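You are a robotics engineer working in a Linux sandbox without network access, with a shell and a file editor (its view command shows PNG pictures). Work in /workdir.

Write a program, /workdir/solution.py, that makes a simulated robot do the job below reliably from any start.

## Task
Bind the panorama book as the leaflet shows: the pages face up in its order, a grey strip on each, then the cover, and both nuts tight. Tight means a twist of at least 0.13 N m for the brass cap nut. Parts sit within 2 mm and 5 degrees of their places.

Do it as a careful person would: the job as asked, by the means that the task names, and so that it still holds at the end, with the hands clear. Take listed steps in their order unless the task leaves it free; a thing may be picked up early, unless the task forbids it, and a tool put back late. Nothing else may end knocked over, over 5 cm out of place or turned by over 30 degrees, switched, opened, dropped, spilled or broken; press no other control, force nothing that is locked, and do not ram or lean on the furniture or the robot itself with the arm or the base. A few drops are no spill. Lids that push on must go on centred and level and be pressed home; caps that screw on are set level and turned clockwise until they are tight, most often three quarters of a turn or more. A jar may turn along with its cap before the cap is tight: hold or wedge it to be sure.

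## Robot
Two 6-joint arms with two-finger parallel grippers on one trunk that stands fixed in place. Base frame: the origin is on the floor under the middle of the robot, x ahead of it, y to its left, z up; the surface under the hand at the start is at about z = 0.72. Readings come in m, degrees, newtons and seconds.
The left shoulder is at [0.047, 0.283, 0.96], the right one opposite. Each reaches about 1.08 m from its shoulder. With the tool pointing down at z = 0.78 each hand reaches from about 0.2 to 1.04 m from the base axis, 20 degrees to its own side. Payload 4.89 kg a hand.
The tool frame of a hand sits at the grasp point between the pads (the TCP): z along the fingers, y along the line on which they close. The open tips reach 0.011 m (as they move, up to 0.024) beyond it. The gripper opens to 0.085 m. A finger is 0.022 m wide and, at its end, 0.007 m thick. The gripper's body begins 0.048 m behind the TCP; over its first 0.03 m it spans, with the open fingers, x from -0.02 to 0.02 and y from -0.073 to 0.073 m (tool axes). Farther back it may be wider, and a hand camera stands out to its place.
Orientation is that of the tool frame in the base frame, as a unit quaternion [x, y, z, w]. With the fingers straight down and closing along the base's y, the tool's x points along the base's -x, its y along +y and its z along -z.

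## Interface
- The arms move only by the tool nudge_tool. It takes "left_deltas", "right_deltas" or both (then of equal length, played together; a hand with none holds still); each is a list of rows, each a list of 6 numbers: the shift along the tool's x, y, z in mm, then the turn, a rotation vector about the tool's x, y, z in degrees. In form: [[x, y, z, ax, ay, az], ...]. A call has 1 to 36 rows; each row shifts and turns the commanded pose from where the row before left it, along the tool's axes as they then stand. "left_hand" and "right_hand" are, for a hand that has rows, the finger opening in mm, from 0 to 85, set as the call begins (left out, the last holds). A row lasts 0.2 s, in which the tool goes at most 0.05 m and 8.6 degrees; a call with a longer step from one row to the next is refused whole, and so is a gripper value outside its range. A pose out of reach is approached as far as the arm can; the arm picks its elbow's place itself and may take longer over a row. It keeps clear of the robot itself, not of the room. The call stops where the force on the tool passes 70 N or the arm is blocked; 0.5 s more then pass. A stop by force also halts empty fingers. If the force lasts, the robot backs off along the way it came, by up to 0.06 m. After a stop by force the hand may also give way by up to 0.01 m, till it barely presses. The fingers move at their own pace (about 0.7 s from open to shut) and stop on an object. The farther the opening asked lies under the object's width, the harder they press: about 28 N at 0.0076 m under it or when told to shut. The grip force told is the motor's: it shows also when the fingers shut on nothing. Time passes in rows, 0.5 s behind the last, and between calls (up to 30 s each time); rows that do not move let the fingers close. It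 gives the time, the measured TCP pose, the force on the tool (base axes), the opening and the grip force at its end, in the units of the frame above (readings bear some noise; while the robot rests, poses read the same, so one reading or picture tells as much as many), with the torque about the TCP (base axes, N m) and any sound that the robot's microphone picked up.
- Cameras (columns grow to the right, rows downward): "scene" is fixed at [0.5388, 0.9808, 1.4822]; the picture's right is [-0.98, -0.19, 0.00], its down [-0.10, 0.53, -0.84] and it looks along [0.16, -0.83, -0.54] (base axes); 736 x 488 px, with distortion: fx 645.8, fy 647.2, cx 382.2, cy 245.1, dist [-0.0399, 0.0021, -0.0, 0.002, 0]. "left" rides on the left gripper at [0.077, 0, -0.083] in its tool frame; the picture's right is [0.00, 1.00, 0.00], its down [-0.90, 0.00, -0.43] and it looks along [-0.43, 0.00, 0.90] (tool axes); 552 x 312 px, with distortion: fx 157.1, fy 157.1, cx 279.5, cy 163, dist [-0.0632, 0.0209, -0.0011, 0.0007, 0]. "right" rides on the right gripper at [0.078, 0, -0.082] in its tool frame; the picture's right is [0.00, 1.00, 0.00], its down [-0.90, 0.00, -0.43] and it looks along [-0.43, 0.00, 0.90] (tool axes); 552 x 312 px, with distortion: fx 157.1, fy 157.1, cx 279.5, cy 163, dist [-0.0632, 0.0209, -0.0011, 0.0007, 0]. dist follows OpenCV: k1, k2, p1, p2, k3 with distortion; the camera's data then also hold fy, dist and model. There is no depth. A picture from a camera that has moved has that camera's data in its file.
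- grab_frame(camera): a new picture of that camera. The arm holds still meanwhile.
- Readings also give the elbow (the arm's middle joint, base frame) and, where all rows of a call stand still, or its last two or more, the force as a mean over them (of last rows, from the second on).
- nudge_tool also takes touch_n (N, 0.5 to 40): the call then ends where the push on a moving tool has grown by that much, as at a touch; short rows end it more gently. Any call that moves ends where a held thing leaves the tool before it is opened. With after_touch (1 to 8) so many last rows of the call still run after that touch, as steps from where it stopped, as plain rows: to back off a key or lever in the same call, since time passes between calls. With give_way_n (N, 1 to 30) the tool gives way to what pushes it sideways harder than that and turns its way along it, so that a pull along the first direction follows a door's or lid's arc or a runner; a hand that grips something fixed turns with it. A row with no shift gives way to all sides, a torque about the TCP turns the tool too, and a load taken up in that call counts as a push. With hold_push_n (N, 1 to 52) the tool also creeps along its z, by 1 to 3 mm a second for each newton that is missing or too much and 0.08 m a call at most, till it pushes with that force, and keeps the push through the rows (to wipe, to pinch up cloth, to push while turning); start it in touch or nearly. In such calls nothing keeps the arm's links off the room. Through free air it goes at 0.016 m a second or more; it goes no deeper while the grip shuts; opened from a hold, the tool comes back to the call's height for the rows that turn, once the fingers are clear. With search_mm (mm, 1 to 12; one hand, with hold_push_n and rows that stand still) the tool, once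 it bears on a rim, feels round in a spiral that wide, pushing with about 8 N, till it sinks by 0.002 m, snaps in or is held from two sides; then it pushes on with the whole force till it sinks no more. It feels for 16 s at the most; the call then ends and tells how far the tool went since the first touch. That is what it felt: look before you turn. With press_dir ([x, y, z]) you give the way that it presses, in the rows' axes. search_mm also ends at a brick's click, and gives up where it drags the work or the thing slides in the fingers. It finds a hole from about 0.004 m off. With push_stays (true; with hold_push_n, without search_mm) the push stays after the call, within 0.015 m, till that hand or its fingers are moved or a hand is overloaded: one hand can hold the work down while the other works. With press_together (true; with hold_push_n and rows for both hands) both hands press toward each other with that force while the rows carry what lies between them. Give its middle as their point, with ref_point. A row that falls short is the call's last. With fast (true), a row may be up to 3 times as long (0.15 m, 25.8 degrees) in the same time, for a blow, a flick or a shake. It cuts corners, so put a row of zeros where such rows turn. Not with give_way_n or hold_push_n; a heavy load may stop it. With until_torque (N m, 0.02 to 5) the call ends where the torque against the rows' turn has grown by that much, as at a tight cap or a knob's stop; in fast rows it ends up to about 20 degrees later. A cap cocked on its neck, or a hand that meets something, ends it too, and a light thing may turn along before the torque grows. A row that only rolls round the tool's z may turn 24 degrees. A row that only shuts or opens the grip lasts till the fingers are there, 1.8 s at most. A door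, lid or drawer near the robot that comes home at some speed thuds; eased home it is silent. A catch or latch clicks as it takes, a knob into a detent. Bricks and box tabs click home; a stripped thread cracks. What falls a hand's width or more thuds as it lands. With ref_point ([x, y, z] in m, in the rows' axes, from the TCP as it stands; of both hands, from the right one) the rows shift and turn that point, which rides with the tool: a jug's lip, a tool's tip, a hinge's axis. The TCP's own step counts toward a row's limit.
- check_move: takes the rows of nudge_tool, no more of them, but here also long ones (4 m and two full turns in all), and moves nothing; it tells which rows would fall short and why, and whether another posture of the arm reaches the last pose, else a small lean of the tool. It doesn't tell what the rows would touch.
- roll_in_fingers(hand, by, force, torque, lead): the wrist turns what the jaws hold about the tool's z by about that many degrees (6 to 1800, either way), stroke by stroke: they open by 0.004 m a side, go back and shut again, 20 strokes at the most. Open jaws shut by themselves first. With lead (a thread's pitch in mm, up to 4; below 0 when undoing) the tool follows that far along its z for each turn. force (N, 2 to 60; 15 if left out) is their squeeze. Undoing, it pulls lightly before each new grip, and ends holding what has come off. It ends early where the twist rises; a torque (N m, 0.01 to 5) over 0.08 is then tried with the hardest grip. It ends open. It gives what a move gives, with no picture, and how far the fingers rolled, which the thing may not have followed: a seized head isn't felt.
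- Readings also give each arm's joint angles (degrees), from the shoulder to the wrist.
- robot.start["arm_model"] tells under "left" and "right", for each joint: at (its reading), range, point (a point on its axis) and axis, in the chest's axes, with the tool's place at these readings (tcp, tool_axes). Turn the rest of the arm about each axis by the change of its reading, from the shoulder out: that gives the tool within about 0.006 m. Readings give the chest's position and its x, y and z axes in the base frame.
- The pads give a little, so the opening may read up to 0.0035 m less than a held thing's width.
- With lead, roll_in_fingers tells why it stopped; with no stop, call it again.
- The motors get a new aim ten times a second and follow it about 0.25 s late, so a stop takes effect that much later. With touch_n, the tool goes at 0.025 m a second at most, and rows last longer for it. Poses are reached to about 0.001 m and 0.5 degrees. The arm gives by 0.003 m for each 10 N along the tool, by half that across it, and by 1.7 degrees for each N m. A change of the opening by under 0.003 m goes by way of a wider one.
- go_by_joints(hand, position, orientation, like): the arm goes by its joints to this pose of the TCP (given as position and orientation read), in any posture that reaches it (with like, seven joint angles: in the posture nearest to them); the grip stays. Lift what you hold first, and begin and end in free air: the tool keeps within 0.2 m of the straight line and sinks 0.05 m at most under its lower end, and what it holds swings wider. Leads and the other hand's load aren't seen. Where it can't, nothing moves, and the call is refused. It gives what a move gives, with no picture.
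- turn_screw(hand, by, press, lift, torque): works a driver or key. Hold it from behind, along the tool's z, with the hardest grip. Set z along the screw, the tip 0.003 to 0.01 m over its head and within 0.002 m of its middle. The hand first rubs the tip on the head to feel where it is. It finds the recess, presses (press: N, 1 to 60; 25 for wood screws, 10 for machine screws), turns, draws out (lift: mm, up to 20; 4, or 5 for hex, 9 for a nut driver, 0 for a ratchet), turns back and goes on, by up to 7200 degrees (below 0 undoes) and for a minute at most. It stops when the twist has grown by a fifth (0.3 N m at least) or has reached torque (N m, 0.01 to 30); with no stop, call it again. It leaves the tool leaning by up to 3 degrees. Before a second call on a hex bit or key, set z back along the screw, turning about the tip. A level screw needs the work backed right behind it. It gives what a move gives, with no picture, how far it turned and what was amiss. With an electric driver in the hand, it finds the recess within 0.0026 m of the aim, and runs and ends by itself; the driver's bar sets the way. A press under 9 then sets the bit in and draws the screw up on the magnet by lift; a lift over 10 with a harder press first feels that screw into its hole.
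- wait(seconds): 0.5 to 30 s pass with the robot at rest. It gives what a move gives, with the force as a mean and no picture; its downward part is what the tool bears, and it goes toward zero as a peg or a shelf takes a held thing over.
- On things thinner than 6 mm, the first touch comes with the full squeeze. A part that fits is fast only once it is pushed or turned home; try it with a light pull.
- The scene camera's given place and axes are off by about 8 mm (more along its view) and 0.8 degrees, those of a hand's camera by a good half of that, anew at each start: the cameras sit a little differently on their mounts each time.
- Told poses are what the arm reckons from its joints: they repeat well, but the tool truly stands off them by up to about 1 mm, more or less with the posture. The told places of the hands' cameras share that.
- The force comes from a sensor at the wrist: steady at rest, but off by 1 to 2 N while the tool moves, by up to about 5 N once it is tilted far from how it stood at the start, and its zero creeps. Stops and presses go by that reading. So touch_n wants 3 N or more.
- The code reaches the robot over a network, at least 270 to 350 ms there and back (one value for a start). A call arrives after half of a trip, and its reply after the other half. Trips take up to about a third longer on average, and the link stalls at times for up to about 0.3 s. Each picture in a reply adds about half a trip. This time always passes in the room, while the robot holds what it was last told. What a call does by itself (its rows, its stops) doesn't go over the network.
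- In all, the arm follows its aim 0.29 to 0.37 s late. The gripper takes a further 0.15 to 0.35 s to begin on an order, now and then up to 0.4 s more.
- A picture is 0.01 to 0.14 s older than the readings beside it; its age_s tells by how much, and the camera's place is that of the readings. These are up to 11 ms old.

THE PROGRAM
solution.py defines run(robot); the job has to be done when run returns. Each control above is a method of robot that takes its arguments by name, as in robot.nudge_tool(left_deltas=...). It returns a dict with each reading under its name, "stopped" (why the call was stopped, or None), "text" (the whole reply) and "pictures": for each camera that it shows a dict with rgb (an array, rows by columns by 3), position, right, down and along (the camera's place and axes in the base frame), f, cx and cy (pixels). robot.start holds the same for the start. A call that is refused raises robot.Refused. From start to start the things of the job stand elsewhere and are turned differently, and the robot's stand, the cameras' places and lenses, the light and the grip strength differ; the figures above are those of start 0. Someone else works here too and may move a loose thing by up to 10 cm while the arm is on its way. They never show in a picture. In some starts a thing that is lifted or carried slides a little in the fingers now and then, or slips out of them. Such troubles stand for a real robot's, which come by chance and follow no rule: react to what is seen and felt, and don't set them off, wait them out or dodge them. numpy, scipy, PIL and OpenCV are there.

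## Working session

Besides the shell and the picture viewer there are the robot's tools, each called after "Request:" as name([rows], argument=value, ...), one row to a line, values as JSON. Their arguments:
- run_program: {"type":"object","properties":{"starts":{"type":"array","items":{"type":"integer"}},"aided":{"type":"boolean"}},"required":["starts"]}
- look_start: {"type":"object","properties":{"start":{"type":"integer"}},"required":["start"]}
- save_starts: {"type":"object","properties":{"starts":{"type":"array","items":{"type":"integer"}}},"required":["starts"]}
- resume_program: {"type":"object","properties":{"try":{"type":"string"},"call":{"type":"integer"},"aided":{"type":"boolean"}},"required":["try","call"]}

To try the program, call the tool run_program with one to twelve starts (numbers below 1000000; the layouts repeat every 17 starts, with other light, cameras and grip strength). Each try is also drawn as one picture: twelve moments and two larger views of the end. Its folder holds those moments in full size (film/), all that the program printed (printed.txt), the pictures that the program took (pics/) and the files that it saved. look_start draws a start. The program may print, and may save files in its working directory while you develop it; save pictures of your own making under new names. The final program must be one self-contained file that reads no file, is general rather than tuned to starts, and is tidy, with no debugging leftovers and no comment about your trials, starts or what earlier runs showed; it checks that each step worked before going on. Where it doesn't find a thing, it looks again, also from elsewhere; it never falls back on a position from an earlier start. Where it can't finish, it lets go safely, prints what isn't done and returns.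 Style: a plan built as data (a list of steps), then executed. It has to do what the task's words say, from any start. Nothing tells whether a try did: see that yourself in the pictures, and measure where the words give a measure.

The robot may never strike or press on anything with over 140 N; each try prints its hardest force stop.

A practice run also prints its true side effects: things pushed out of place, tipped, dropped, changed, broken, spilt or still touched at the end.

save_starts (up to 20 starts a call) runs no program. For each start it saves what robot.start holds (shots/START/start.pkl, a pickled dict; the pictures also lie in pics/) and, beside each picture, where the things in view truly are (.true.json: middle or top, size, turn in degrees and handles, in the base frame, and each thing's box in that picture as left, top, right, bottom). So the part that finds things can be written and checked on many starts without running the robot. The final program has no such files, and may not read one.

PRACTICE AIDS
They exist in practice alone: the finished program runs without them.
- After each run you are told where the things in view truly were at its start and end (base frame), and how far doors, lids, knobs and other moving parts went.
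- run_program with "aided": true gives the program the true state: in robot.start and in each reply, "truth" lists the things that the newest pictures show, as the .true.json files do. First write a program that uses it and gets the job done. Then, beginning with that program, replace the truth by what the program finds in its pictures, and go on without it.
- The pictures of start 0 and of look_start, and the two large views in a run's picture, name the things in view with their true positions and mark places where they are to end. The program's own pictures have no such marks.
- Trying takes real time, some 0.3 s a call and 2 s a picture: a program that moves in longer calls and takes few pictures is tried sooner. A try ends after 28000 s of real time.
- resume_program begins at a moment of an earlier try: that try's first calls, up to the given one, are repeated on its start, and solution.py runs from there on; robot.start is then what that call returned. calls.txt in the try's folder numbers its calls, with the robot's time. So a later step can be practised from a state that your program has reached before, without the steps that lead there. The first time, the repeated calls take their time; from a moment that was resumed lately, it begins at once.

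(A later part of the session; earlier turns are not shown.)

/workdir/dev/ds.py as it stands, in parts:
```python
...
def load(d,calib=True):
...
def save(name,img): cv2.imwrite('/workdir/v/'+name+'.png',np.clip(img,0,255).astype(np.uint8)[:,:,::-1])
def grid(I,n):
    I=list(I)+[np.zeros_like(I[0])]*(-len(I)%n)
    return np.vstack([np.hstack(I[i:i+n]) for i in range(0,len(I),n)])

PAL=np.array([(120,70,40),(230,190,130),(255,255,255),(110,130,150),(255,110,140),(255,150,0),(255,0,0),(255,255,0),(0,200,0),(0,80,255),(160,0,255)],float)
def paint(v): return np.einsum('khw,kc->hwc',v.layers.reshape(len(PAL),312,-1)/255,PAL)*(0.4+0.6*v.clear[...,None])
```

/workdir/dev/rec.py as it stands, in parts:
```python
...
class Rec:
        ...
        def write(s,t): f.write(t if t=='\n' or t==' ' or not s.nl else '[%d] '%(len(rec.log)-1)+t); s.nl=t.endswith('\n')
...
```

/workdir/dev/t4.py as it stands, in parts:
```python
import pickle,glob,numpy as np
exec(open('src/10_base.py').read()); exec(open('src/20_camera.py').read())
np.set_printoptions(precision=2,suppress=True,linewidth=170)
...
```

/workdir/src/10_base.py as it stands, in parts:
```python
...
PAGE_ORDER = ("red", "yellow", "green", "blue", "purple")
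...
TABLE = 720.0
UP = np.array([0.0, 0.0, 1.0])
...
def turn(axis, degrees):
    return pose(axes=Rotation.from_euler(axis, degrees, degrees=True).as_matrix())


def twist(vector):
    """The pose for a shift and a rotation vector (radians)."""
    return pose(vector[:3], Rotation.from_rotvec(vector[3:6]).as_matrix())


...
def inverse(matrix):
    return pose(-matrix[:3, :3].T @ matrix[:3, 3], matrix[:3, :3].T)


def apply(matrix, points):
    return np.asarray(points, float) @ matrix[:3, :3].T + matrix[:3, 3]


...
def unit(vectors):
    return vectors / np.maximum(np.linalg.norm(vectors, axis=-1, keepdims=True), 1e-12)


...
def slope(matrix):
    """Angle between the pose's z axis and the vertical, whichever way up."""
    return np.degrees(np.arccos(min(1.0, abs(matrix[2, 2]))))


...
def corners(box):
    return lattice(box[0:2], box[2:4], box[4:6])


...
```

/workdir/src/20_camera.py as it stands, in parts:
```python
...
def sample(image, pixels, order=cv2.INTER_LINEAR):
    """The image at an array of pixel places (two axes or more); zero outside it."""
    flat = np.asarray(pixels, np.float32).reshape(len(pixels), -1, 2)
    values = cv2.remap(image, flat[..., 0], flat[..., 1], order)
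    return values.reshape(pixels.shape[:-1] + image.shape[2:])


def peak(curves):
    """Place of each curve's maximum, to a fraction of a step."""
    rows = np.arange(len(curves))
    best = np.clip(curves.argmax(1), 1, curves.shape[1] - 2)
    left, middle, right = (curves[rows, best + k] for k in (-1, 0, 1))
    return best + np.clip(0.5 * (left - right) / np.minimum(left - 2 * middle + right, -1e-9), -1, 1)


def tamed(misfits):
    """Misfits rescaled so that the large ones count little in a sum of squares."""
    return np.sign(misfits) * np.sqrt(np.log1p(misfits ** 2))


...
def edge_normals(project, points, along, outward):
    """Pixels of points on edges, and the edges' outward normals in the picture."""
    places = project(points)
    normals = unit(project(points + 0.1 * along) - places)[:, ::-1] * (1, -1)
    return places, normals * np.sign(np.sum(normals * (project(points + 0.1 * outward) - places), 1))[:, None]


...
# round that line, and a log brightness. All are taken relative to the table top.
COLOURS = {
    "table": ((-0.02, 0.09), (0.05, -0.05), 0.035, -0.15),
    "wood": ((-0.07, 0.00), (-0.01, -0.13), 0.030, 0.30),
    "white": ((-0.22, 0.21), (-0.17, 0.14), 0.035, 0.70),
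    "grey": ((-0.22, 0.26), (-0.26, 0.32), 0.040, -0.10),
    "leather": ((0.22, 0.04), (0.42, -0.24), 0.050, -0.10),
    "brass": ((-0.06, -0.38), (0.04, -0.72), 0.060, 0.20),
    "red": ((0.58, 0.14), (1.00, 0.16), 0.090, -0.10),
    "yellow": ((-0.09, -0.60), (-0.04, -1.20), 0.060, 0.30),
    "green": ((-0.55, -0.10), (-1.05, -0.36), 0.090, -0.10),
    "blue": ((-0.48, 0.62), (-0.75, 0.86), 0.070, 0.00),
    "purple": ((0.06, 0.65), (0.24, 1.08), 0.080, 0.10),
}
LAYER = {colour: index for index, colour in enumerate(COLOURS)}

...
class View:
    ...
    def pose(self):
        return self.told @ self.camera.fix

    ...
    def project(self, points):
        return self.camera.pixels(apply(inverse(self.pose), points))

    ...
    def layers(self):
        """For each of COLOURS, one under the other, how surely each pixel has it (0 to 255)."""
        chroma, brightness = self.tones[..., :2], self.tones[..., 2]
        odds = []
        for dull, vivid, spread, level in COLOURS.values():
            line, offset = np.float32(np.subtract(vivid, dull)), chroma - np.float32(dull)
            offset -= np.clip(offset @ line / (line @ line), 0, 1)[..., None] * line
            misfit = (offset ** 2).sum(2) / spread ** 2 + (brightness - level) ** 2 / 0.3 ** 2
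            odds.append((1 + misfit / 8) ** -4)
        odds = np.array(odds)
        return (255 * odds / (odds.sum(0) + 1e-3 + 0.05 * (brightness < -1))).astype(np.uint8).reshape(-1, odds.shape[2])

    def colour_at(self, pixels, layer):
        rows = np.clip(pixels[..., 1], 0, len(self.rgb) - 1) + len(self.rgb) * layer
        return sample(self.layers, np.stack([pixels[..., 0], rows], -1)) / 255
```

```bash
cd /workdir; python3 - <<'E'
s=open('src/20_camera.py').read()
a=s.index('COLOURS = {'); b=s.index('LAYER = ')
s=s[:a]+'''COLOURS = {
    "table": ((-0.05, 0.08), (0.06, -0.10), 0.030, -0.10),
    "wood": ((-0.08, -0.02), (0.02, -0.24), 0.030, 0.35),
    "white": ((-0.22, 0.18), (-0.18, 0.10), 0.035, 0.75),
    "grey": ((-0.20, 0.20), (-0.26, 0.28), 0.040, -0.05),
    "leather": ((0.24, 0.02), (0.44, -0.27), 0.050, -0.10),
    "brass": ((-0.06, -0.44), (0.05, -0.75), 0.060, 0.20),
    "red": ((0.60, 0.14), (1.00, 0.12), 0.090, -0.10),
    "yellow": ((-0.07, -0.65), (-0.04, -1.20), 0.060, 0.30),
    "green": ((-0.55, -0.13), (-1.05, -0.38), 0.090, -0.10),
    "blue": ((-0.46, 0.62), (-0.75, 0.82), 0.070, 0.00),
    "purple": ((0.06, 0.65), (0.23, 1.03), 0.080, 0.10),
}
'''+s[b:]
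s=s.replace('LAYER = {colour: index for index, colour in enumerate(COLOURS)}','LAYER = {colour: index for index, colour in enumerate([*COLOURS, "ground"])}')
s=s.replace('''        odds = np.array(odds)
        return (255 * odds / (odds.sum(0) + 1e-3 + 0.05 * (brightness < -1))).astype(np.uint8).reshape(-1, odds.shape[2])
''','''        total = sum(odds) + 1e-3 + 0.05 * (brightness < -1)
        return np.vstack([(255 * layer / total).astype(np.uint8) for layer in odds + [odds[0] + odds[1]]])
''').replace('"""For each of COLOURS, one under the other, how surely each pixel has it (0 to 255)."""','"""For each LAYER, one under the other, how surely each pixel has that colour (0 to 255)."""')
open('src/20_camera.py','w').write(s)
s=open('dev/ds.py').read()
s=s.replace("v.layers.reshape(len(PAL),312,-1)","v.layers.reshape(-1,312,552)[:len(PAL)]")
s+='''
def overlay(v,things,k=2):
    im=cv2.resize(v.rgb,None,fx=k,fy=k,interpolation=cv2.INTER_CUBIC).clip(0,255).astype(np.uint8).copy()
    for t in things:
        P=t.shape.outline(t.pose,v)[0]; Q=apply(t.pose,P); px=v.project(Q); ok=apply(inverse(v.pose),Q)[:,2]>30
        for p in px[ok]: cv2.circle(im,tuple(((p+0.5)*k*16-8).astype(int)),12,(0,255,255) if t.kind!='strip' else (0,255,0),-1,cv2.LINE_AA,4)
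    return im
def truth_of(T):
    o=[]
    for t in T:
        n=t['name']; k=n.split()[0] if 'album page' in n else 'strip' if 'spacer' in n else 'cover' if 'front' in n else 'book' if 'back' in n else 'nut' if 'nut' in n else ('short rest' if 'strip' in n else 'rest') if 'rest' in n else 'leaflet' if 'leaflet' in n else None
        if k: o.append((k,np.array(t['centre'])*1000,t))
    return o
'''
open('dev/ds.py','w').write(s)
E
cat > src/30_shapes.py <<'E'

# ------------------------------------------------------------------------------------ shapes
# A part's frame lies in the middle of its underside: x along its length, y toward its holes.

HALF_LENGTH, HALF_WIDTH = 70.0, 28.0
HOLE_X, HOLE_Y, HOLE_RADIUS = 45.0, 20.0, 3.25
PAGE, HINGE, STRIP, COVER, NUT = 5.5, 2.0, 3.5, 4.0, 11.5
NUT_RADIUS, POST_RADIUS, POST = 9.0, 2.5, 39.0
BED = 20.0


def line(colour, start, end, z, drop=0.0, rim=True, spacing=7.0):
    """Edge points, with the named colour to the left of the way from start to end.

    A row holds: point, direction, outward normal, height of the side under the edge, radius (of an
    upright rod), colour layer, and whether the colour ends there.
    """
    start, end = np.r_[start, z][:3], np.r_[end, z][:3]
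    count = max(2, round(np.linalg.norm(end - start) / spacing))
    along = unit(end - start)
    return [np.r_[start + (end - start) * (k + 0.5) / count, along, unit(np.cross(along, UP)), drop, 0, LAYER[colour], rim]
            for k in range(count)]


def chain(colour, points, z, drop=0.0, **options):
    return [row for a, b in zip(points, points[1:]) for row in line(colour, a, b, z, drop, **options)]


def frame(colour, x, y0, y1, z, drop=0.0, **options):
    return chain(colour, [(-x, y0), (x, y0), (x, y1), (-x, y1), (-x, y0)], z, drop, **options)


def circle(colour, centre, radius, z, drop=0.0, count=8):
    """Edge points round a disc, or round a hole if the radius is negative."""
    angles = np.arange(count) * 2 * np.pi / count
    return [np.r_[np.r_[centre, z] + radius * out, np.cross(UP, out), out, drop, 0, LAYER[colour], radius > 0]
            for out in np.c_[np.cos(angles), np.sin(angles), 0 * angles]]


def holes(colour, y, z):
    return [row for x in (-HOLE_X, HOLE_X) for row in circle(colour, (x, y), -HOLE_RADIUS, z)]


def posts(low):
    return [np.r_[x, HOLE_Y, z, UP, 0, 0, 0, 0, side * POST_RADIUS, LAYER["brass"], 1]
            for x in (-HOLE_X, HOLE_X) for side in (-1, 1) for z in np.linspace(low, POST - 3, 10)]


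class Shape:
    """What is known of a kind of thing: its solids, its edges and how it may lie."""

    def __init__(self, solids, edges, levels, play, marks=(), inset=2.5, ground="ground", half_turn=False):
        self.solids, self.levels, self.half_turn = solids, levels, half_turn
        self.play = np.r_[play[:3], np.radians(play[3:])]
        rows = np.array(edges)
        self.points, self.along, self.outward = rows[:, 0:3], rows[:, 3:6], rows[:, 6:9]
        self.drop, self.radius, self.layer, self.rim = rows[:, 9], rows[:, 10], rows[:, 11].astype(int), rows[:, 12] > 0
        points, outward, layer = self.points[self.rim], self.outward[self.rim], self.layer[self.rim]
        flat = self.radius[self.rim] == 0
        spots = [(points - inset * outward, layer, 1.0),
                 ((points - inset * outward)[flat], LAYER[ground], -0.7),
                 ((points + (inset + 2) * outward)[flat], layer[flat], -0.6)]
        spots += [(np.linspace(a, b, 8), LAYER[colour], weight) for colour, a, b, weight in marks]
        self.spots = np.vstack([p for p, _, _ in spots])
        self.spot_layer = np.hstack([np.broadcast_to(k, len(p)) for p, k, _ in spots])
        self.spot_weight = np.hstack([np.full(len(p), w) for p, _, w in spots]) / len(points)
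        self.spot_role = np.hstack([np.full(len(p), role) for role, (p, _, _) in enumerate(spots)])
        self.corners = np.vstack([corners(box) for box in solids])
        self.top = self.corners[:, 2].max()

    def outline(self, place, view):
        """The edge points that make the shape's outline in a view, and their outward normals."""
        sight = apply(inverse(place), view.pose[:3, 3]) - self.points
        outward = self.outward + np.sign(self.radius)[:, None] * unit(np.cross(sight, UP))
        lowered = self.drop * (np.sum(sight * self.outward, 1) > 0)
        return self.points + np.abs(self.radius)[:, None] * outward - lowered[:, None] * UP, outward


LOOSE = dict(levels=(1, 9, 18), play=(4, 4, 5, 12, 5, 4))
X, Y = HALF_LENGTH, HALF_WIDTH


def page_shape(colour):
    edges = (frame(colour, X, -Y, 10, PAGE, PAGE - 1) + holes("white", HOLE_Y, HINGE)
             + chain("white", [(X, 10), (X, Y), (-X, Y), (-X, 10)], HINGE, HINGE)
             + frame(colour, 62, -23, 5, PAGE, rim=False, spacing=12))
    for row in edges:
        if row[1] == 10:
            row[9] = PAGE - HINGE
    return Shape([(-X, X, -Y, 10, 0, PAGE), (-X, X, 10, Y, 0, HINGE)], edges, **LOOSE)


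def rest_shape(half):
    return Shape([(-75, 75, -half, half, 0, 8), (-60, -52, -half, half, 8, 17), (52, 60, -half, half, 8, 17)],
                 frame("wood", 75, -half, half, 8, 8, spacing=12), (0,), (4, 4, 0, 0, 0, 3),
                 [("wood", (x, -half + 20, 8), (x, half - 20, 8), 1) for x in (-25, 25)],
                 inset=5, ground="table", half_turn=True)


SHAPES = {colour: page_shape(colour) for colour in PAGE_ORDER}
SHAPES["strip"] = Shape([(-X, X, -8, 8, 0, STRIP)], frame("grey", X, -8, 8, STRIP, STRIP, spacing=5.5) + holes("grey", 0, STRIP),
                        half_turn=True, **LOOSE)
SHAPES["cover"] = Shape([(-X, X, -Y, Y, 0, COVER)], frame("leather", X, -Y, Y, COVER, COVER) + holes("leather", HOLE_Y, COVER),
                        marks=[("leather", (-40, y, COVER), (40, y, COVER), np.sign(y)) for y in (-11, -7, 9, 13)], **LOOSE)
SHAPES["nut"] = Shape([(-NUT_RADIUS, NUT_RADIUS, -NUT_RADIUS, NUT_RADIUS, 0, NUT)],
                      circle("brass", (0, 0), NUT_RADIUS, NUT, NUT, 20), (0, 8), (3, 3, 3, 0, 0, 0), inset=4)
SHAPES["book"] = Shape([(-X - 11, X + 11, -35, 35, -BED, 0), (-X - 11, -X, -35, 35, 0, 10), (X, X + 11, -35, 35, 0, 10)],
                       frame("leather", X, -Y, Y, 0) + posts(5), (BED,), (4, 4, 2, 0, 0, 3),
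                       [("wood", (x, -25, 6), (x, 25, 6), 1) for x in (-76, 76)], ground="table")
SHAPES["rest"] = rest_shape(125)
SHAPES["short rest"] = rest_shape(115)
SHAPES["leaflet"] = Shape([(-210, 210, 0, 190, 0, 2)], line("white", (-210, 0), (210, 0), 0, spacing=12), (0,), (8, 4, 0, 0, 0, 2), inset=4)


@dataclass(eq=False)
class Thing:
    kind: str
    pose: np.ndarray
    score: float = 0.0

    @property
    def shape(self):
        return SHAPES[self.kind]

    @property
    def centre(self):
        return apply(self.pose, (0, 0, self.shape.top / 2))


# ------------------------------------------------------------------------- finding the things

def best_views(thing, views, count=4):
    """The views that show most of a thing, from nearest by, each with a weight."""
    points = apply(thing.pose, thing.shape.points)
    rated = []
    for view in views:
        shown = sample(view.clear, view.project(points)[None]).mean()
        sight = view.pose[:3, 3] - thing.centre
        if shown > 0.3 and np.hypot(*sight[:2]) < 60 + 1.3 * sight[2]:
            rated.append((shown * sight[2] / np.linalg.norm(sight) ** 2, view))
    return sorted(rated, key=lambda pair: -pair[0])[:count]


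def spot_values(shape, places, rated):
    """For each of several poses and each spot of the shape: how well it is seen, and in its colour."""
    points = np.einsum("pij,nj->pni", places[:, :3, :3], shape.spots) + places[:, None, :3, 3]
    seen = coloured = 0.0
    for weight, view in rated:
        pixels = view.project(points)
        shown = weight * sample(view.clear, pixels)
        seen, coloured = seen + shown, coloured + shown * view.colour_at(pixels, shape.spot_layer)
    return seen / rated[0][0], coloured / (seen + 0.02 * rated[0][0])


def rate(thing, views):
    """How much of the thing the views can show, and how well that matches (1 at best)."""
    rated = best_views(thing, views)
    if not rated:
        return 0.0, 0.0
    shape = thing.shape
    seen, values = (row[0] for row in spot_values(shape, thing.pose[None], rated))
    shown = np.mean(seen[shape.spot_role == 0] > 0.3)
    return shown, values @ shape.spot_weight / max(shown, 0.5)


def settle(thing, views, spread=1.0, rounds=10):
    """Moves a thing to where its colours match best, by random search."""
    rated, shape = best_views(thing, views), thing.shape
    if not rated:
        return thing
    chance = np.random.default_rng(0)
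    mean, play = np.zeros(6), shape.play * spread
    for _ in range(rounds):
        trials = mean + play * np.r_[np.zeros((1, 6)), chance.normal(size=(59, 6))]
        places = np.tile(np.eye(4), (len(trials), 1, 1))
        places[:, :3, :3], places[:, :3, 3] = Rotation.from_rotvec(trials[:, 3:]).as_matrix(), trials[:, :3]
        places = thing.pose @ places
        lowest = (places[:, 2, :3] @ shape.corners.T).min(1) + places[:, 2, 3]
        scores = spot_values(shape, places, rated)[1] @ shape.spot_weight - 0.03 * np.maximum(0, TABLE - 1 - lowest)
        elite = trials[np.argsort(-scores)[:10]]
        play = 0.45 * play + 0.55 * np.sqrt(np.mean((elite - (mean + elite.mean(0)) / 2) ** 2, 0))
        mean = elite.mean(0)
    return Thing(thing.kind, thing.pose @ twist(mean))


def find_edges(shape, place, view, reach):
    """Points of the shape's outline, where the picture shows them, their normals and weights."""
    points, outward = shape.outline(place, view)
    places, normals = edge_normals(lambda p: view.project(apply(place, p)), points, shape.along, outward)
    steps = np.arange(-reach - 2, reach + 2.01, 0.5)
    pixels = places[:, None] + steps[:, None] * normals[:, None]
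    tones = sample(view.tones, pixels, cv2.INTER_CUBIC)
    balance = np.where(shape.rim[:, None, None], (1, 1, 0.25), (1, 1, 1))
    change = np.linalg.norm((tones[:, 5:-3] - tones[:, 3:-5]) * balance, axis=2)
    colour = view.colour_at(pixels, shape.layer[:, None])
    ending = np.where(shape.rim[:, None], np.maximum(colour[:, :-8] - colour[:, 8:], 0), 0.7)
    nearness = np.exp(-0.5 * (steps[4:-4] / reach) ** 2)
    best = (np.sqrt(change) * ending * nearness).argmax(1)
    rows = np.arange(len(best))
    found = peak(change * (np.abs(np.arange(change.shape[1]) - best[:, None]) <= 2))
    weights = ending[rows, best] * np.minimum(change[rows, best] / 0.08, 1) * (np.abs(steps[4] + 0.5 * found) < reach - 0.4)
    places = places + (steps[4] + 0.5 * found)[:, None] * normals
    weights *= sample(view.clear, places[None])[0] > 0.99
    keep = weights > 0.2
    return points[keep], places[keep], normals[keep], weights[keep]


def fit_edges(shape, place, views, play=None, reaches=(4, 2.5, 2)):
    """The pose, near the given one, at which the shape's edges lie on those in the pictures."""
    play = shape.play if play is None else play
    state = np.zeros(6)
    for reach in reaches:
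        found = [(view, *find_edges(shape, place @ twist(state * play), view, reach)) for view in views]

        def misfit(x):
            moved = place @ twist(x * play)
            gaps = [weights * tamed(np.sum((view.project(apply(moved, points)) - places) * normals, 1) / (0.25 * reach))
                    for view, points, places, normals, weights in found]
            return np.hstack(gaps + [x])

        state = least_squares(misfit, state, max_nfev=12).x
    return place @ twist(state * play)


def measure(thing, views, spread=1.0):
    """The thing as the views show it, searched for round the given pose."""
    if spread:
        thing = settle(thing, views, spread)
    chosen = [view for _, view in best_views(thing, views)]
    thing = Thing(thing.kind, fit_edges(thing.shape, thing.pose, chosen))
    thing.score = rate(thing, views)[1]
    return thing
E
cat > dev/t8.py <<'E'
from ds import *
rng=np.random.default_rng(1); ALL={}
for s in range(17):
    V,cams,T,_=load(s); sv=[v for h in V for v in V[h] if v.tag=='survey']; out=[]; t0=time.time(); msg=''
    for k,c,t in truth_of(T):
        sh=SHAPES[k]; P=pose(c-(0,0,t['size'][2]*500))@turn('z',t['yaw'])
        if k=='book': P[2,3]=740
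        if k=='leaflet': P=P@pose((0,-96,0))
        cv=[v for h in V for v in V[h] if v.tag==t['name']+str(t['centre'])]
        a=measure(Thing(k,P),sv); b=max((measure(Thing(k,p),cv+sv) for p in ([a.pose,P]+([P@turn('x',40),P@turn('x',-40)] if t['tilt']>25 else []))),key=lambda x:x.score)
        out.append(b); tl=min(t['tilt'],180-t['tilt'])
        e=(b.centre-c) if k not in('book','leaflet') else (b.pose-P)[:3,3]
        if np.linalg.norm(e)>2.5 or abs(slope(b.pose)-tl)>3 or np.linalg.norm(a.centre-b.centre)>3 or b.score<0.5: print(s,k,c,'err',e,'tilt %d %.0f %.0f'%(tl,slope(a.pose),slope(b.pose)),'survey',a.centre-b.centre,'%.2f %.2f'%(a.score,b.score))
    ALL[s]=[(t.kind,t.pose,t.score) for t in out]
print(time.time()-t0); pickle.dump(ALL,open('cache/ref.pkl','wb'))
E
cd dev; python3 t8.py
```

```text
0 strip [666.  55. 728.] err [0.37 1.11 0.55] tilt 12 4 20 survey [-0.36  0.08 -1.83] 0.91 0.91
0 yellow [ 768. -318.  740.] err [ 0.43 -1.8  -0.8 ] tilt 0 0 3 survey [-0.11  1.45  2.45] 0.69 0.85
0 strip [679. -68. 739.] err [ 0.29 -1.02  0.34] tilt 0 18 21 survey [-0.16  1.01 -1.42] 0.83 0.77
0 strip [589.  82. 722.] err [ 0.27 -0.06  0.21] tilt 0 7 12 survey [0.09 0.08 1.03] 0.75 0.79
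0 strip [ 733. -116.  739.] err [ 0.61 -1.03  0.33] tilt 0 2 17 survey [ 0.44  0.83 -1.24] 0.79 0.75
0 nut [898.  -4. 726.] err [-0.41 -0.71  1.43] tilt 0 0 0 survey [ 0.45  1.03 -1.31] 0.68 0.46
1 strip [698.  93. 739.] err [-0.56  0.39  1.13] tilt 0 14 15 survey [ 0.08 -0.03  0.63] 0.78 0.87
1 strip [600.  41. 722.] err [-0.34  0.21  1.62] tilt 0 11 14 survey [-0.35 -0.34 -0.95] 0.85 0.90
1 strip [914. 104. 723.] err [-0.69 -0.42  2.27] tilt 1 8 10 survey [ 0.12 -0.18  0.61] 0.85 0.89
1 cover [ 661. -349.  737.] err [-1.29 -1.95 -1.73] tilt 5 4 5 survey [-0.05 -0.15 -0.48] 1.17 1.19
1 leaflet [1113.   39.  853.] err [2.18 2.71 0.  ] tilt 0 0 0 survey [-0.01  0.03  0.  ] 0.75 0.75
2 strip [694.  55. 739.] err [ 0.43 -0.38 -1.16] tilt 0 2 13 survey [-0.07 -0.36  4.47] 0.84 0.95
2 strip [691.   8. 739.] err [-0.12 -0.55 -2.7 ] tilt 0 10 2 survey [0.8  0.73 4.56] 0.87 0.95
2 strip [907. 163. 722.] err [ 0.28 -0.47 -0.02] tilt 0 11 13 survey [ 0.75 -0.02 -1.28] 0.86 0.92
2 strip [685. -84. 739.] err [0.67 0.3  0.98] tilt 0 15 15 survey [-0.09 -0.4   1.04] 0.29 0.31
2 strip [917. -16. 722.] err [0.96 0.75 0.73] tilt 0 12 8 survey [ 0.02 -0.2  -1.31] 0.82 0.81
2 nut [935. 108. 726.] err [ 0.35  0.31 -1.32] tilt 0 0 0 survey [ 0.78 -0.37 -3.06] 0.77 0.69
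2 rest [748. 261. 728.] err [-0.41  0.64  0.  ] tilt 0 0 0 survey [0.01 0.02 0.  ] 0.44 0.44
2 leaflet [1120.  -35.  853.] err [1.27 5.52 0.  ] tilt 0 0 0 survey [-0.07 -8.93  0.  ] 0.79 0.81
3 strip [656.   3. 735.] err [ 1.46  0.25 -0.99] tilt 16 28 28 survey [-0.2   1.06 -1.34] 0.89 0.92
3 strip [600. -40. 722.] err [-0.17 -1.37  0.46] tilt 0 1 9 survey [ 0.94  2.2  -1.67] 0.86 0.78
3 strip [605. 142. 722.] err [0.86 0.71 0.31] tilt 0 5 9 survey [-0.08  0.44 -1.22] 0.92 0.92
3 nut [899.  40. 726.] err [ 1.3  -0.01 -1.44] tilt 0 0 0 survey [ 1.21  1.4  -3.28] 0.73 0.65
3 book [840.   0. 757.] err [-0.55 -0.3   2.27] tilt 0 0 0 survey [ 1.34  1.34 -4.62] 0.81 0.73
3 leaflet [1099.    0.  853.] err [0.15 4.09 0.  ] tilt 0 0 0 survey [0. 0. 0.] 0.78 0.78
4 strip [760.  81. 722.] err [0.97 0.56 0.77] tilt 0 7 15 survey [-0.56  0.16 -0.19] 0.90 0.92
4 strip [ 694. -153.  739.] err [ 0.3  -0.65  0.85] tilt 0 2 10 survey [-0.27 -0.29 -0.84] 0.62 0.68
4 strip [698. -50. 739.] err [ 0.57 -0.8  -1.42] tilt 0 16 18 survey [-0.17  0.54 -0.22] 0.83 0.84
4 strip [ 723. -137.  736.] err [ 0.43 -1.74  0.39] tilt 5 12 10 survey [-0.33 -0.01 -0.31] 0.61 0.69
4 leaflet [1130.   14.  853.] err [0.92 2.79 0.  ] tilt 0 0 0 survey [0. 0. 0.] 0.83 0.83
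5 strip [1007.  -69.  722.] err [0.43 0.46 0.27] tilt 0 2 6 survey [-1.1  -0.02 -0.59] 0.63 0.66
5 strip [ 663. -222.  722.] err [-0.05  0.98  1.59] tilt 0 19 16 survey [-0.17 -0.11 -0.47] 0.89 0.91
5 strip [ 645. -148.  726.] err [-0.27  1.    1.16] tilt 17 22 24 survey [-0.44  0.21 -1.52] 0.74 0.81
5 strip [ 769. -252.  736.] err [-0.16  0.42  0.18] tilt 5 18 15 survey [0.4  0.2  0.48] 0.81 0.90
5 strip [ 797. -159.  735.] err [ 0.21 -0.02 -0.79] tilt 44 31 55 survey [ 1.22  0.93 -3.59] 0.71 0.75
5 rest [ 805. -435.  728.] err [-0.09  0.47  0.  ] tilt 0 0 0 survey [0. 0. 0.] 0.40 0.40
5 leaflet [1149. -200.  853.] err [1.32 2.52 0.  ] tilt 0 0 0 survey [0. 0. 0.] 0.78 0.78
6 strip [660. 144. 738.] err [-0.55 -0.31 -0.44] tilt 10 26 22 survey [ 0.04 -0.27  0.28] 0.85 0.91
6 strip [867. 111. 726.] err [-0.58  0.02  0.58] tilt 8 11 13 survey [-0.09  0.07  0.61] 0.90 0.94
6 strip [ 621. -100.  722.] err [-0.11  0.11  1.9 ] tilt 0 26 23 survey [-0.28 -0.15 -0.86] 0.79 0.88
6 strip [781. -56. 728.] err [ 0.55  0.16 -0.28] tilt 59 11 61 survey [3.27 0.62 2.91] 0.03 0.52
6 strip [ 705. -147.  739.] err [ 1.16  0.07 -0.37] tilt 0 18 14 survey [-0.23 -0.18  0.55] 0.76 0.85
7 red [925. 170. 723.] err [-0.84 -0.92  2.82] tilt 0 1 1 survey [-0.56  1.61  2.45] 0.93 0.93
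7 strip [590. 211. 722.] err [ 0.18 -1.41  3.17] tilt 0 14 1 survey [-0.23  0.72 -0.25] 0.72 0.82
7 strip [655.  97. 736.] err [-0.56 -0.24  2.72] tilt 6 16 24 survey [ 0.21 -1.04 -0.1 ] 0.85 0.88
7 green [670. 240. 740.] err [ 0.28 -1.57  2.23] tilt 0 3 2 survey [-0.62  0.65  0.28] 0.95 0.97
7 strip [714.  26. 736.] err [0.73 1.   3.25] tilt 6 19 23 survey [-0.4  -1.2  -2.47] 0.85 0.88
7 purple [810. 163. 738.] err [-0.23 -1.35  2.57] tilt 8 10 8 survey [-1.26  0.95  1.91] 0.94 0.95
7 strip [ 932. -132.  722.] err [ 0.34 -1.24  1.29] tilt 0 8 10 survey [ 0.78  0.46 -1.14] 0.67 0.78
7 nut [952. 123. 726.] err [ 0.13 -0.92  3.53] tilt 0 0 0 survey [-1.25  2.53  0.39] 0.80 0.67
7 rest [758. 240. 728.] err [ 2.53 -0.38  0.  ] tilt 0 0 0 survey [0. 0. 0.] 0.62 0.62
7 book [840.   0. 757.] err [-1.55  1.2   4.5 ] tilt 0 0 0 survey [ 1.13 -2.09 -1.56] 0.76 0.68
7 leaflet [1118.  117.  853.] err [6.39 5.85 0.  ] tilt 0 0 0 survey [-0.02 -0.11  0.  ] 0.65 0.65
8 strip [667. 149. 735.] err [ 0.45 -0.11 -1.53] tilt 16 12 16 survey [ 0.33  4.78 -0.36] 0.06 0.04
8 strip [711. -96. 739.] err [0.48 1.39 0.62] tilt 0 10 16 survey [-0.34 -0.04  0.22] 0.41 0.45
8 strip [913. -60. 722.] err [-0.27  0.37  0.82] tilt 0 8 8 survey [ 0.2  -0.2  -0.62] 0.79 0.80
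8 rest [ 777. -334.  728.] err [-0.25  1.3   0.  ] tilt 0 0 0 survey [-0.   -0.01  0.  ] 0.44 0.44
9 strip [862. 113. 737.] err [0.52 0.45 0.57] tilt 10 14 15 survey [ 0.28  0.13 -0.41] 0.85 0.87
9 strip [698.  -3. 739.] err [ 0.53 -0.23  0.03] tilt 0 13 20 survey [-0.65  0.13 -0.82] 0.87 0.85
9 strip [ 853. -212.  733.] err [ 0.63 -1.06  0.  ] tilt 14 10 21 survey [ 0.43  0.16 -0.54] 0.80 0.80
9 strip [ 871. -326.  730.] err [ 0.66 -0.43  0.36] tilt 0 24 21 survey [-0.14  0.03 -0.13] 0.40 0.44
9 strip [ 942. -159.  722.] err [ 0.75 -1.16  1.17] tilt 0 11 12 survey [ 0.52 -0.   -1.29] 0.62 0.74
9 rest [ 757. -285.  728.] err [ 0.17 -1.07  0.  ] tilt 0 0 0 survey [0. 0. 0.] 0.40 0.40
9 leaflet [1121. -163.  853.] err [1.96 0.59 0.  ] tilt 0 0 0 survey [0.33 4.43 0.  ] 0.82 0.84
10 strip [802. 194. 739.] err [-0.79 -0.16 -0.54] tilt 0 12 16 survey [ 0.43  0.41 -0.78] 0.87 0.93
10 strip [ 685. -114.  735.] err [ 1.18 -0.8   0.94] tilt 5 9 16 survey [-0.19 -0.06 -0.37] 0.69 0.78
10 strip [698. -50. 739.] err [ 1.37 -0.85 -0.66] tilt 0 15 12 survey [-0.84  0.37 -0.19] 0.80 0.90
10 strip [652. -99. 738.] err [ 1.17 -1.52  0.24] tilt 7 7 13 survey [-0.66  0.33 -1.63] 0.72 0.78
10 strip [ 752. -237.  741.] err [ 1.   -1.28  0.08] tilt 10 12 17 survey [-0.42  0.17 -0.17] 0.60 0.63
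10 leaflet [1138.  -35.  853.] err [0.16 4.35 0.  ] tilt 0 0 0 survey [-0.02  0.02  0.  ] 0.73 0.74
11 strip [624. 128. 739.] err [-0.33  0.81 -0.47] tilt 0 14 13 survey [-0.04 -0.67  0.78] 0.87 0.92
11 strip [935. 134. 722.] err [0.67 0.28 1.16] tilt 0 11 12 survey [ 0.07  0.26 -0.45] 0.62 0.69
11 strip [ 677. -174.  722.] err [1.33 0.93 2.15] tilt 0 3 20 survey [ 0.15 -0.07 -0.28] 0.84 0.84
11 strip [962.  43. 722.] err [-0.33 -0.12  0.82] tilt 0 10 11 survey [ 2.86  0.7  -3.  ] 0.70 0.84
11 strip [704. -81. 739.] err [ 1.4   1.9  -0.64] tilt 0 12 15 survey [-0.39 -0.16  0.07] 0.59 0.61
12 yellow [ 677. -367.  737.] err [-0.16 -2.37  2.43] tilt 32 23 26 survey [-0.3  -0.19  0.75] 0.45 0.54
12 strip [607. 134. 722.] err [ 0.51 -0.23 -0.24] tilt 0 8 5 survey [0.08 0.25 0.33] 0.87 0.90
12 strip [ 600. -212.  722.] err [-0.65 -0.92  0.42] tilt 0 15 12 survey [0.1  0.27 0.61] 0.73 0.83
12 strip [727. -88. 737.] err [-0.08 -1.13 -0.54] tilt 6 15 13 survey [ 0.12  0.72 -2.48] 0.76 0.82
12 nut [930.  18. 726.] err [-0.35  0.09  1.21] tilt 0 0 0 survey [ 1.11  1.07 -5.15] 0.71 0.68
12 nut [ 920. -229.  726.] err [-0.28 -1.09  1.18] tilt 0 0 0 survey [ 0.91 -1.17 -2.77] 0.77 0.70
13 red [680. -16. 742.] err [-0.1  -2.13 -0.58] tilt 6 8 10 survey [1.04 2.7  0.39] 0.93 0.94
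13 strip [640.  24. 737.] err [-26.09   6.59   4.03] tilt 6 6 19 survey [10.45 -2.95 -3.37] 0.53 0.64
13 strip [631. -62. 738.] err [-40.74 -27.53   4.79] tilt 7 8 8 survey [21.5  14.78 -2.42] 0.28 0.39
13 strip [920.   4. 728.] err [0.45 1.73 3.44] tilt 5 9 10 survey [ 0.01  0.1  -0.93] 0.52 0.62
13 blue [ 871. -244.  732.] err [ 0.17 -1.56 -0.22] tilt 19 19 16 survey [ 2.01  0.2  -0.54] 0.54 0.94
13 strip [ 679. -120.  739.] err [ 0.23 -1.66  0.44] tilt 0 16 17 survey [-0.5  -0.02 -0.76] 0.69 0.81
13 nut [995. 124. 726.] err [ 2.44  1.79 -2.62] tilt 0 0 0 survey [-0.69 -0.43  1.36] 0.81 0.68
13 nut [ 941. -113.  726.] err [ 1.56 -0.93 -1.78] tilt 0 0 0 survey [-0.48  0.35 -0.41] 0.74 0.69
13 short rest [678. -73. 728.] err [ 0.34 -0.66  0.  ] tilt 0 0 0 survey [-0.  0.  0.] 0.47 0.47
14 strip [549. 218. 722.] err [-0.29  0.37  0.69] tilt 0 13 11 survey [-0.07 -0.12 -0.16] 0.88 0.94
14 strip [674. 278. 736.] err [0.4  0.65 1.02] tilt 13 8 27 survey [-0.3  -0.15  0.36] 0.87 0.90
14 strip [628. 190. 738.] err [ 0.26  0.25 -0.4 ] tilt 8 20 14 survey [-0.19 -0.04  0.1 ] 0.70 0.76
14 strip [ 600. -129.  728.] err [ 0.72 -0.74  0.89] tilt 6 13 14 survey [-0.55  0.09 -0.87] 0.76 0.82
14 rest [ 716. -261.  728.] err [ 0.79 -0.4   0.  ] tilt 0 0 0 survey [0. 0. 0.] 0.43 0.43
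14 leaflet [1079.   53.  853.] err [1.63 5.15 0.  ] tilt 0 0 0 survey [0. 0. 0.] 0.88 0.88
15 strip [678.  84. 722.] err [-0.08 -0.46  0.78] tilt 0 7 10 survey [-0.34  0.09 -0.32] 0.94 0.95
15 strip [924. -32. 723.] err [-0.01  0.58 -0.01] tilt 1 9 9 survey [-0.55 -0.31  0.13] 0.54 0.57
15 strip [844. 175. 737.] err [ 0.09  0.08 -0.93] tilt 6 23 17 survey [-0.01 -1.43 -1.33] 0.87 0.92
15 strip [697. -93. 739.] err [ 0.26  0.66 -0.27] tilt 0 18 16 survey [-0.35  0.04 -0.63] 0.78 0.86
15 strip [ 679. -153.  739.] err [ 0.13  0.11 -0.49] tilt 0 12 14 survey [-0.32 -0.08  0.02] 0.79 0.87
15 rest [ 741. -294.  728.] err [-0.37  0.18  0.  ] tilt 0 0 0 survey [-0.03 -0.    0.  ] 0.33 0.33
16 strip [951.  55. 722.] err [ 0.21 -1.9  -1.42] tilt 0 11 11 survey [-0.15 -0.12  0.09] 0.77 0.88
16 strip [698.   0. 739.] err [-0.09  0.1   1.  ] tilt 0 20 7 survey [-0.22 -0.52  2.33] 0.84 0.84
16 strip [ 670. -167.  738.] err [-0.19  2.03 -0.41] tilt 7 23 8 survey [-2.37  2.05  5.54] 0.20 0.22
16 strip [ 848. -155.  736.] err [0.43 1.29 1.15] tilt 7 17 14 survey [-1.16  0.24  2.8 ] 0.74 0.81
16 nut [966.  -3. 726.] err [0.56 1.09 0.76] tilt 0 0 0 survey [-1.88 -1.78 -1.62] 0.79 0.62
16 leaflet [1118. -108.  853.] err [2.33 2.09 0.  ] tilt 0 0 0 survey [0. 0. 0.] 0.81 0.81
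6.937128067016602
```

```bash
cd /workdir/dev; cat > t9.py <<'E'
from ds import *
I=[]
for s,cc in ((0,(679,-68)),(0,(589,82)),(2,(907,163)),(6,(621,-100)),(15,(697,-93)),(6,(781,-56))):
    V,cams,T,_=load(s)
    for k,c,t in truth_of(T):
        if k=='strip' and np.linalg.norm(c[:2]-cc)<2:
            for v in [v for h in V for v in V[h] if v.tag==t['name']+str(t['centre'])]:
                P=pose(c-(0,0,1.75))@turn('z',t['yaw']); px=v.project(apply(P,SHAPES[k].corners)); m=px.mean(0); 
                x0=int(np.clip(m[0]-45,0,552-90)); y0=int(np.clip(m[1]-75,0,312-130))
                im=cv2.resize(v.rgb[y0:y0+130,x0:x0+90]*1.4,None,fx=4,fy=4,interpolation=cv2.INTER_CUBIC)
                for p in v.project(apply(P,SHAPES[k].outline(P,v)[0]))[::3]: cv2.circle(im,tuple(((p+0.5-(x0,y0))*4).astype(int)),1,(0,255,0),-1)
                I.append(im)
save('a',grid(I,6))
E
python3 t9.py
```

```text
(no output)
```

View /workdir/v/a.png

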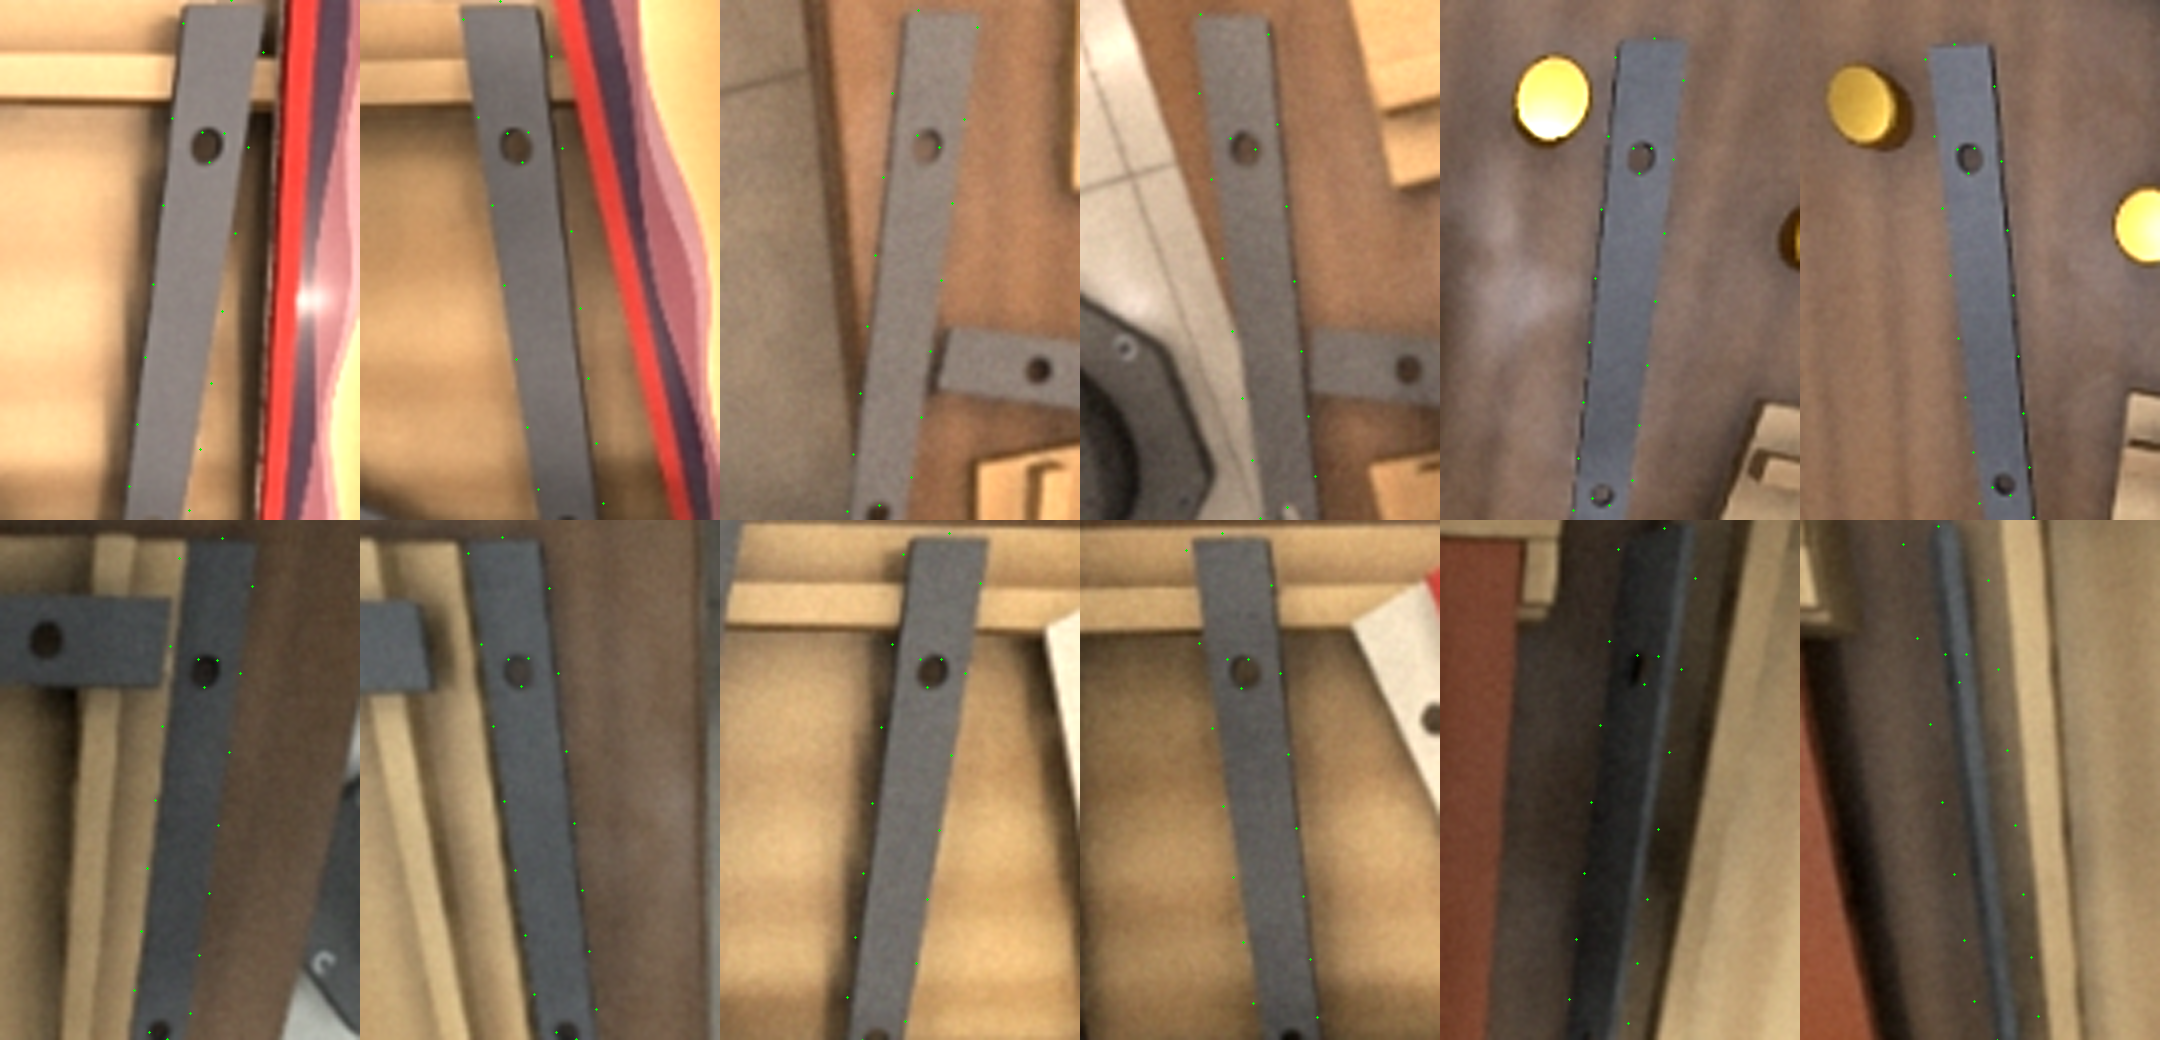

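```bash
cd /workdir/dev; cat > t10.py <<'E'
from ds import *
import copy
R={}
for s in range(17):
    if s in (1,7): continue
    V,cams,T,_=load(s)
    for k,c,t in truth_of(T):
        if t['tilt']>0 or k in('rest','short rest','leaflet'): continue
        sh=copy.copy(SHAPES[k]); P=pose(c-(0,0,t['size'][2]*500))@turn('z',t['yaw'])
        if k=='book': P[2,3]=740
        else: P[2,3]=min((720,728,737),key=lambda z:abs(z-P[2,3]))
        drop=sh.drop.copy(); sh.drop=drop*0.3
        for h in V:
            cv=[v for v in V[h] if v.tag==t['name']+str(t['centre'])]
            if not cv: continue
            Q=fit_edges(sh,P,cv,np.array([4,4,2,1e-5,1e-5,0.05])); sh.drop=drop*0
            R.setdefault((k if k not in PAGE_ORDER else 'page','z'),[]).append([0,Q[2,3]-P[2,3],0])
            for v in cv:
                pts,pl,nm,w=find_edges(sh,Q,v,3); idx=[np.argmin(np.linalg.norm(sh.outline(Q,v)[0]-p,axis=1)) for p in pts]
                px=v.project(apply(Q,pts)); side=np.sum((v.project(apply(Q,pts-drop[idx,None]*UP))-px)*nm,1); res=np.sum((pl-px)*nm,1)
                scale=np.sum((v.project(apply(Q,pts+sh.outline(Q,v)[1][idx]))-px)*nm,1)
                for i,a,b,sc in zip(idx,side,res,scale):
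                    p=sh.points[i]; name=('post' if sh.radius[i] else 'rim' if sh.rim[i] else 'hole' if abs(abs(p[0])-45)<4 and (abs(p[1]-20)<4 or k=='strip') else 'photo%d'%(p[1] if abs(p[0])<61.9 else 99))
                    if k in PAGE_ORDER and name=='rim': name='mid' if p[1]==10 else 'hinge' if p[1]>10 else 'frame'
                    if name in('rim','hinge','frame') and k!='nut': name+='-end' if abs(p[0])>69.9 else ''
                    R.setdefault((k if k not in PAGE_ORDER else 'page',name),[]).append([a,b,sc])
            sh.drop=drop*0.3
for k in sorted(R):
    A=np.array(R[k]); o='%-22s n=%5d scale %.2f'%(k,len(A),np.median(A[:,2]))
    for lo,hi in((-9,0.01),(0.01,1),(1,2),(2,3),(3,9)):
        m=(A[:,0]>lo)&(A[:,0]<=hi)
        if m.sum()>8: o+=' | side %.1f: %.2f+-%.2f'%(max(0,np.median(A[m,0])),np.median(A[m,1]),1.48*np.median(np.abs(A[m,1]-np.median(A[m,1]))))
    print(o)
E
python3 t10.py
```

```text
('book', 'post')       n= 1362 scale 1.19 | side 0.0: 0.32+-0.71
('book', 'rim')        n= 2225 scale 0.98 | side 0.0: 0.58+-0.72
('book', 'rim-end')    n=  892 scale 1.43 | side 0.0: -0.11+-0.31
('book', 'z')          n=   29 scale 0.00 | side 0.0: 0.77+-0.37
('cover', 'hole')      n=  254 scale 1.00 | side 0.0: 0.11+-0.38
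('cover', 'rim')       n=  640 scale 0.99 | side 0.0: 0.00+-0.28 | side 0.7: 0.91+-0.40 | side 1.1: 1.37+-0.31
('cover', 'rim-end')   n=  256 scale 0.97 | side 0.0: 0.19+-0.44
('cover', 'z')         n=    8 scale 0.00
('nut', 'rim')         n= 1168 scale 0.96 | side 0.0: 0.16+-0.28 | side 0.5: 0.59+-0.38 | side 1.4: 0.93+-0.48 | side 2.6: 1.25+-0.47 | side 3.8: 1.56+-0.96
('nut', 'z')           n=   30 scale 0.00 | side 0.0: -0.06+-0.80
('page', 'frame')      n= 1317 scale 0.99 | side 0.0: 0.00+-0.50 | side 0.8: 0.67+-0.51 | side 1.2: 0.79+-0.34
('page', 'frame-end')  n=  660 scale 0.97 | side 0.0: -0.01+-0.48
('page', 'hinge')      n= 1320 scale 0.97 | side 0.0: 0.39+-0.34 | side 0.3: 0.46+-0.45
('page', 'hinge-end')  n=  394 scale 1.12 | side 0.0: 0.30+-0.36
('page', 'hole')       n= 1054 scale 0.96 | side 0.0: 0.52+-0.50
('page', 'mid')        n= 1320 scale 0.99 | side 0.0: -0.83+-0.41 | side 0.9: 0.14+-0.26 | side 1.1: 0.44+-0.19
('page', 'photo-23')   n=  658 scale 0.99 | side 0.0: 0.09+-0.42
('page', 'photo5')     n=  651 scale 0.99 | side 0.0: 0.36+-0.31
('page', 'photo99')    n=  264 scale 0.97 | side 0.0: 0.38+-0.45
('page', 'z')          n=   33 scale 0.00 | side 0.0: -0.21+-0.67
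('strip', 'hole')      n= 1231 scale 0.95 | side 0.0: 0.00+-0.43
('strip', 'rim')       n= 3659 scale 0.95 | side 0.0: -0.04+-0.39 | side 0.9: 0.17+-0.38 | side 1.1: 0.21+-0.31 | side 2.2: 0.60+-0.14
('strip', 'rim-end')   n=  445 scale 1.12 | side 0.0: -0.12+-0.35
('strip', 'z')         n=   39 scale 0.00 | side 0.0: -0.26+-0.71
```

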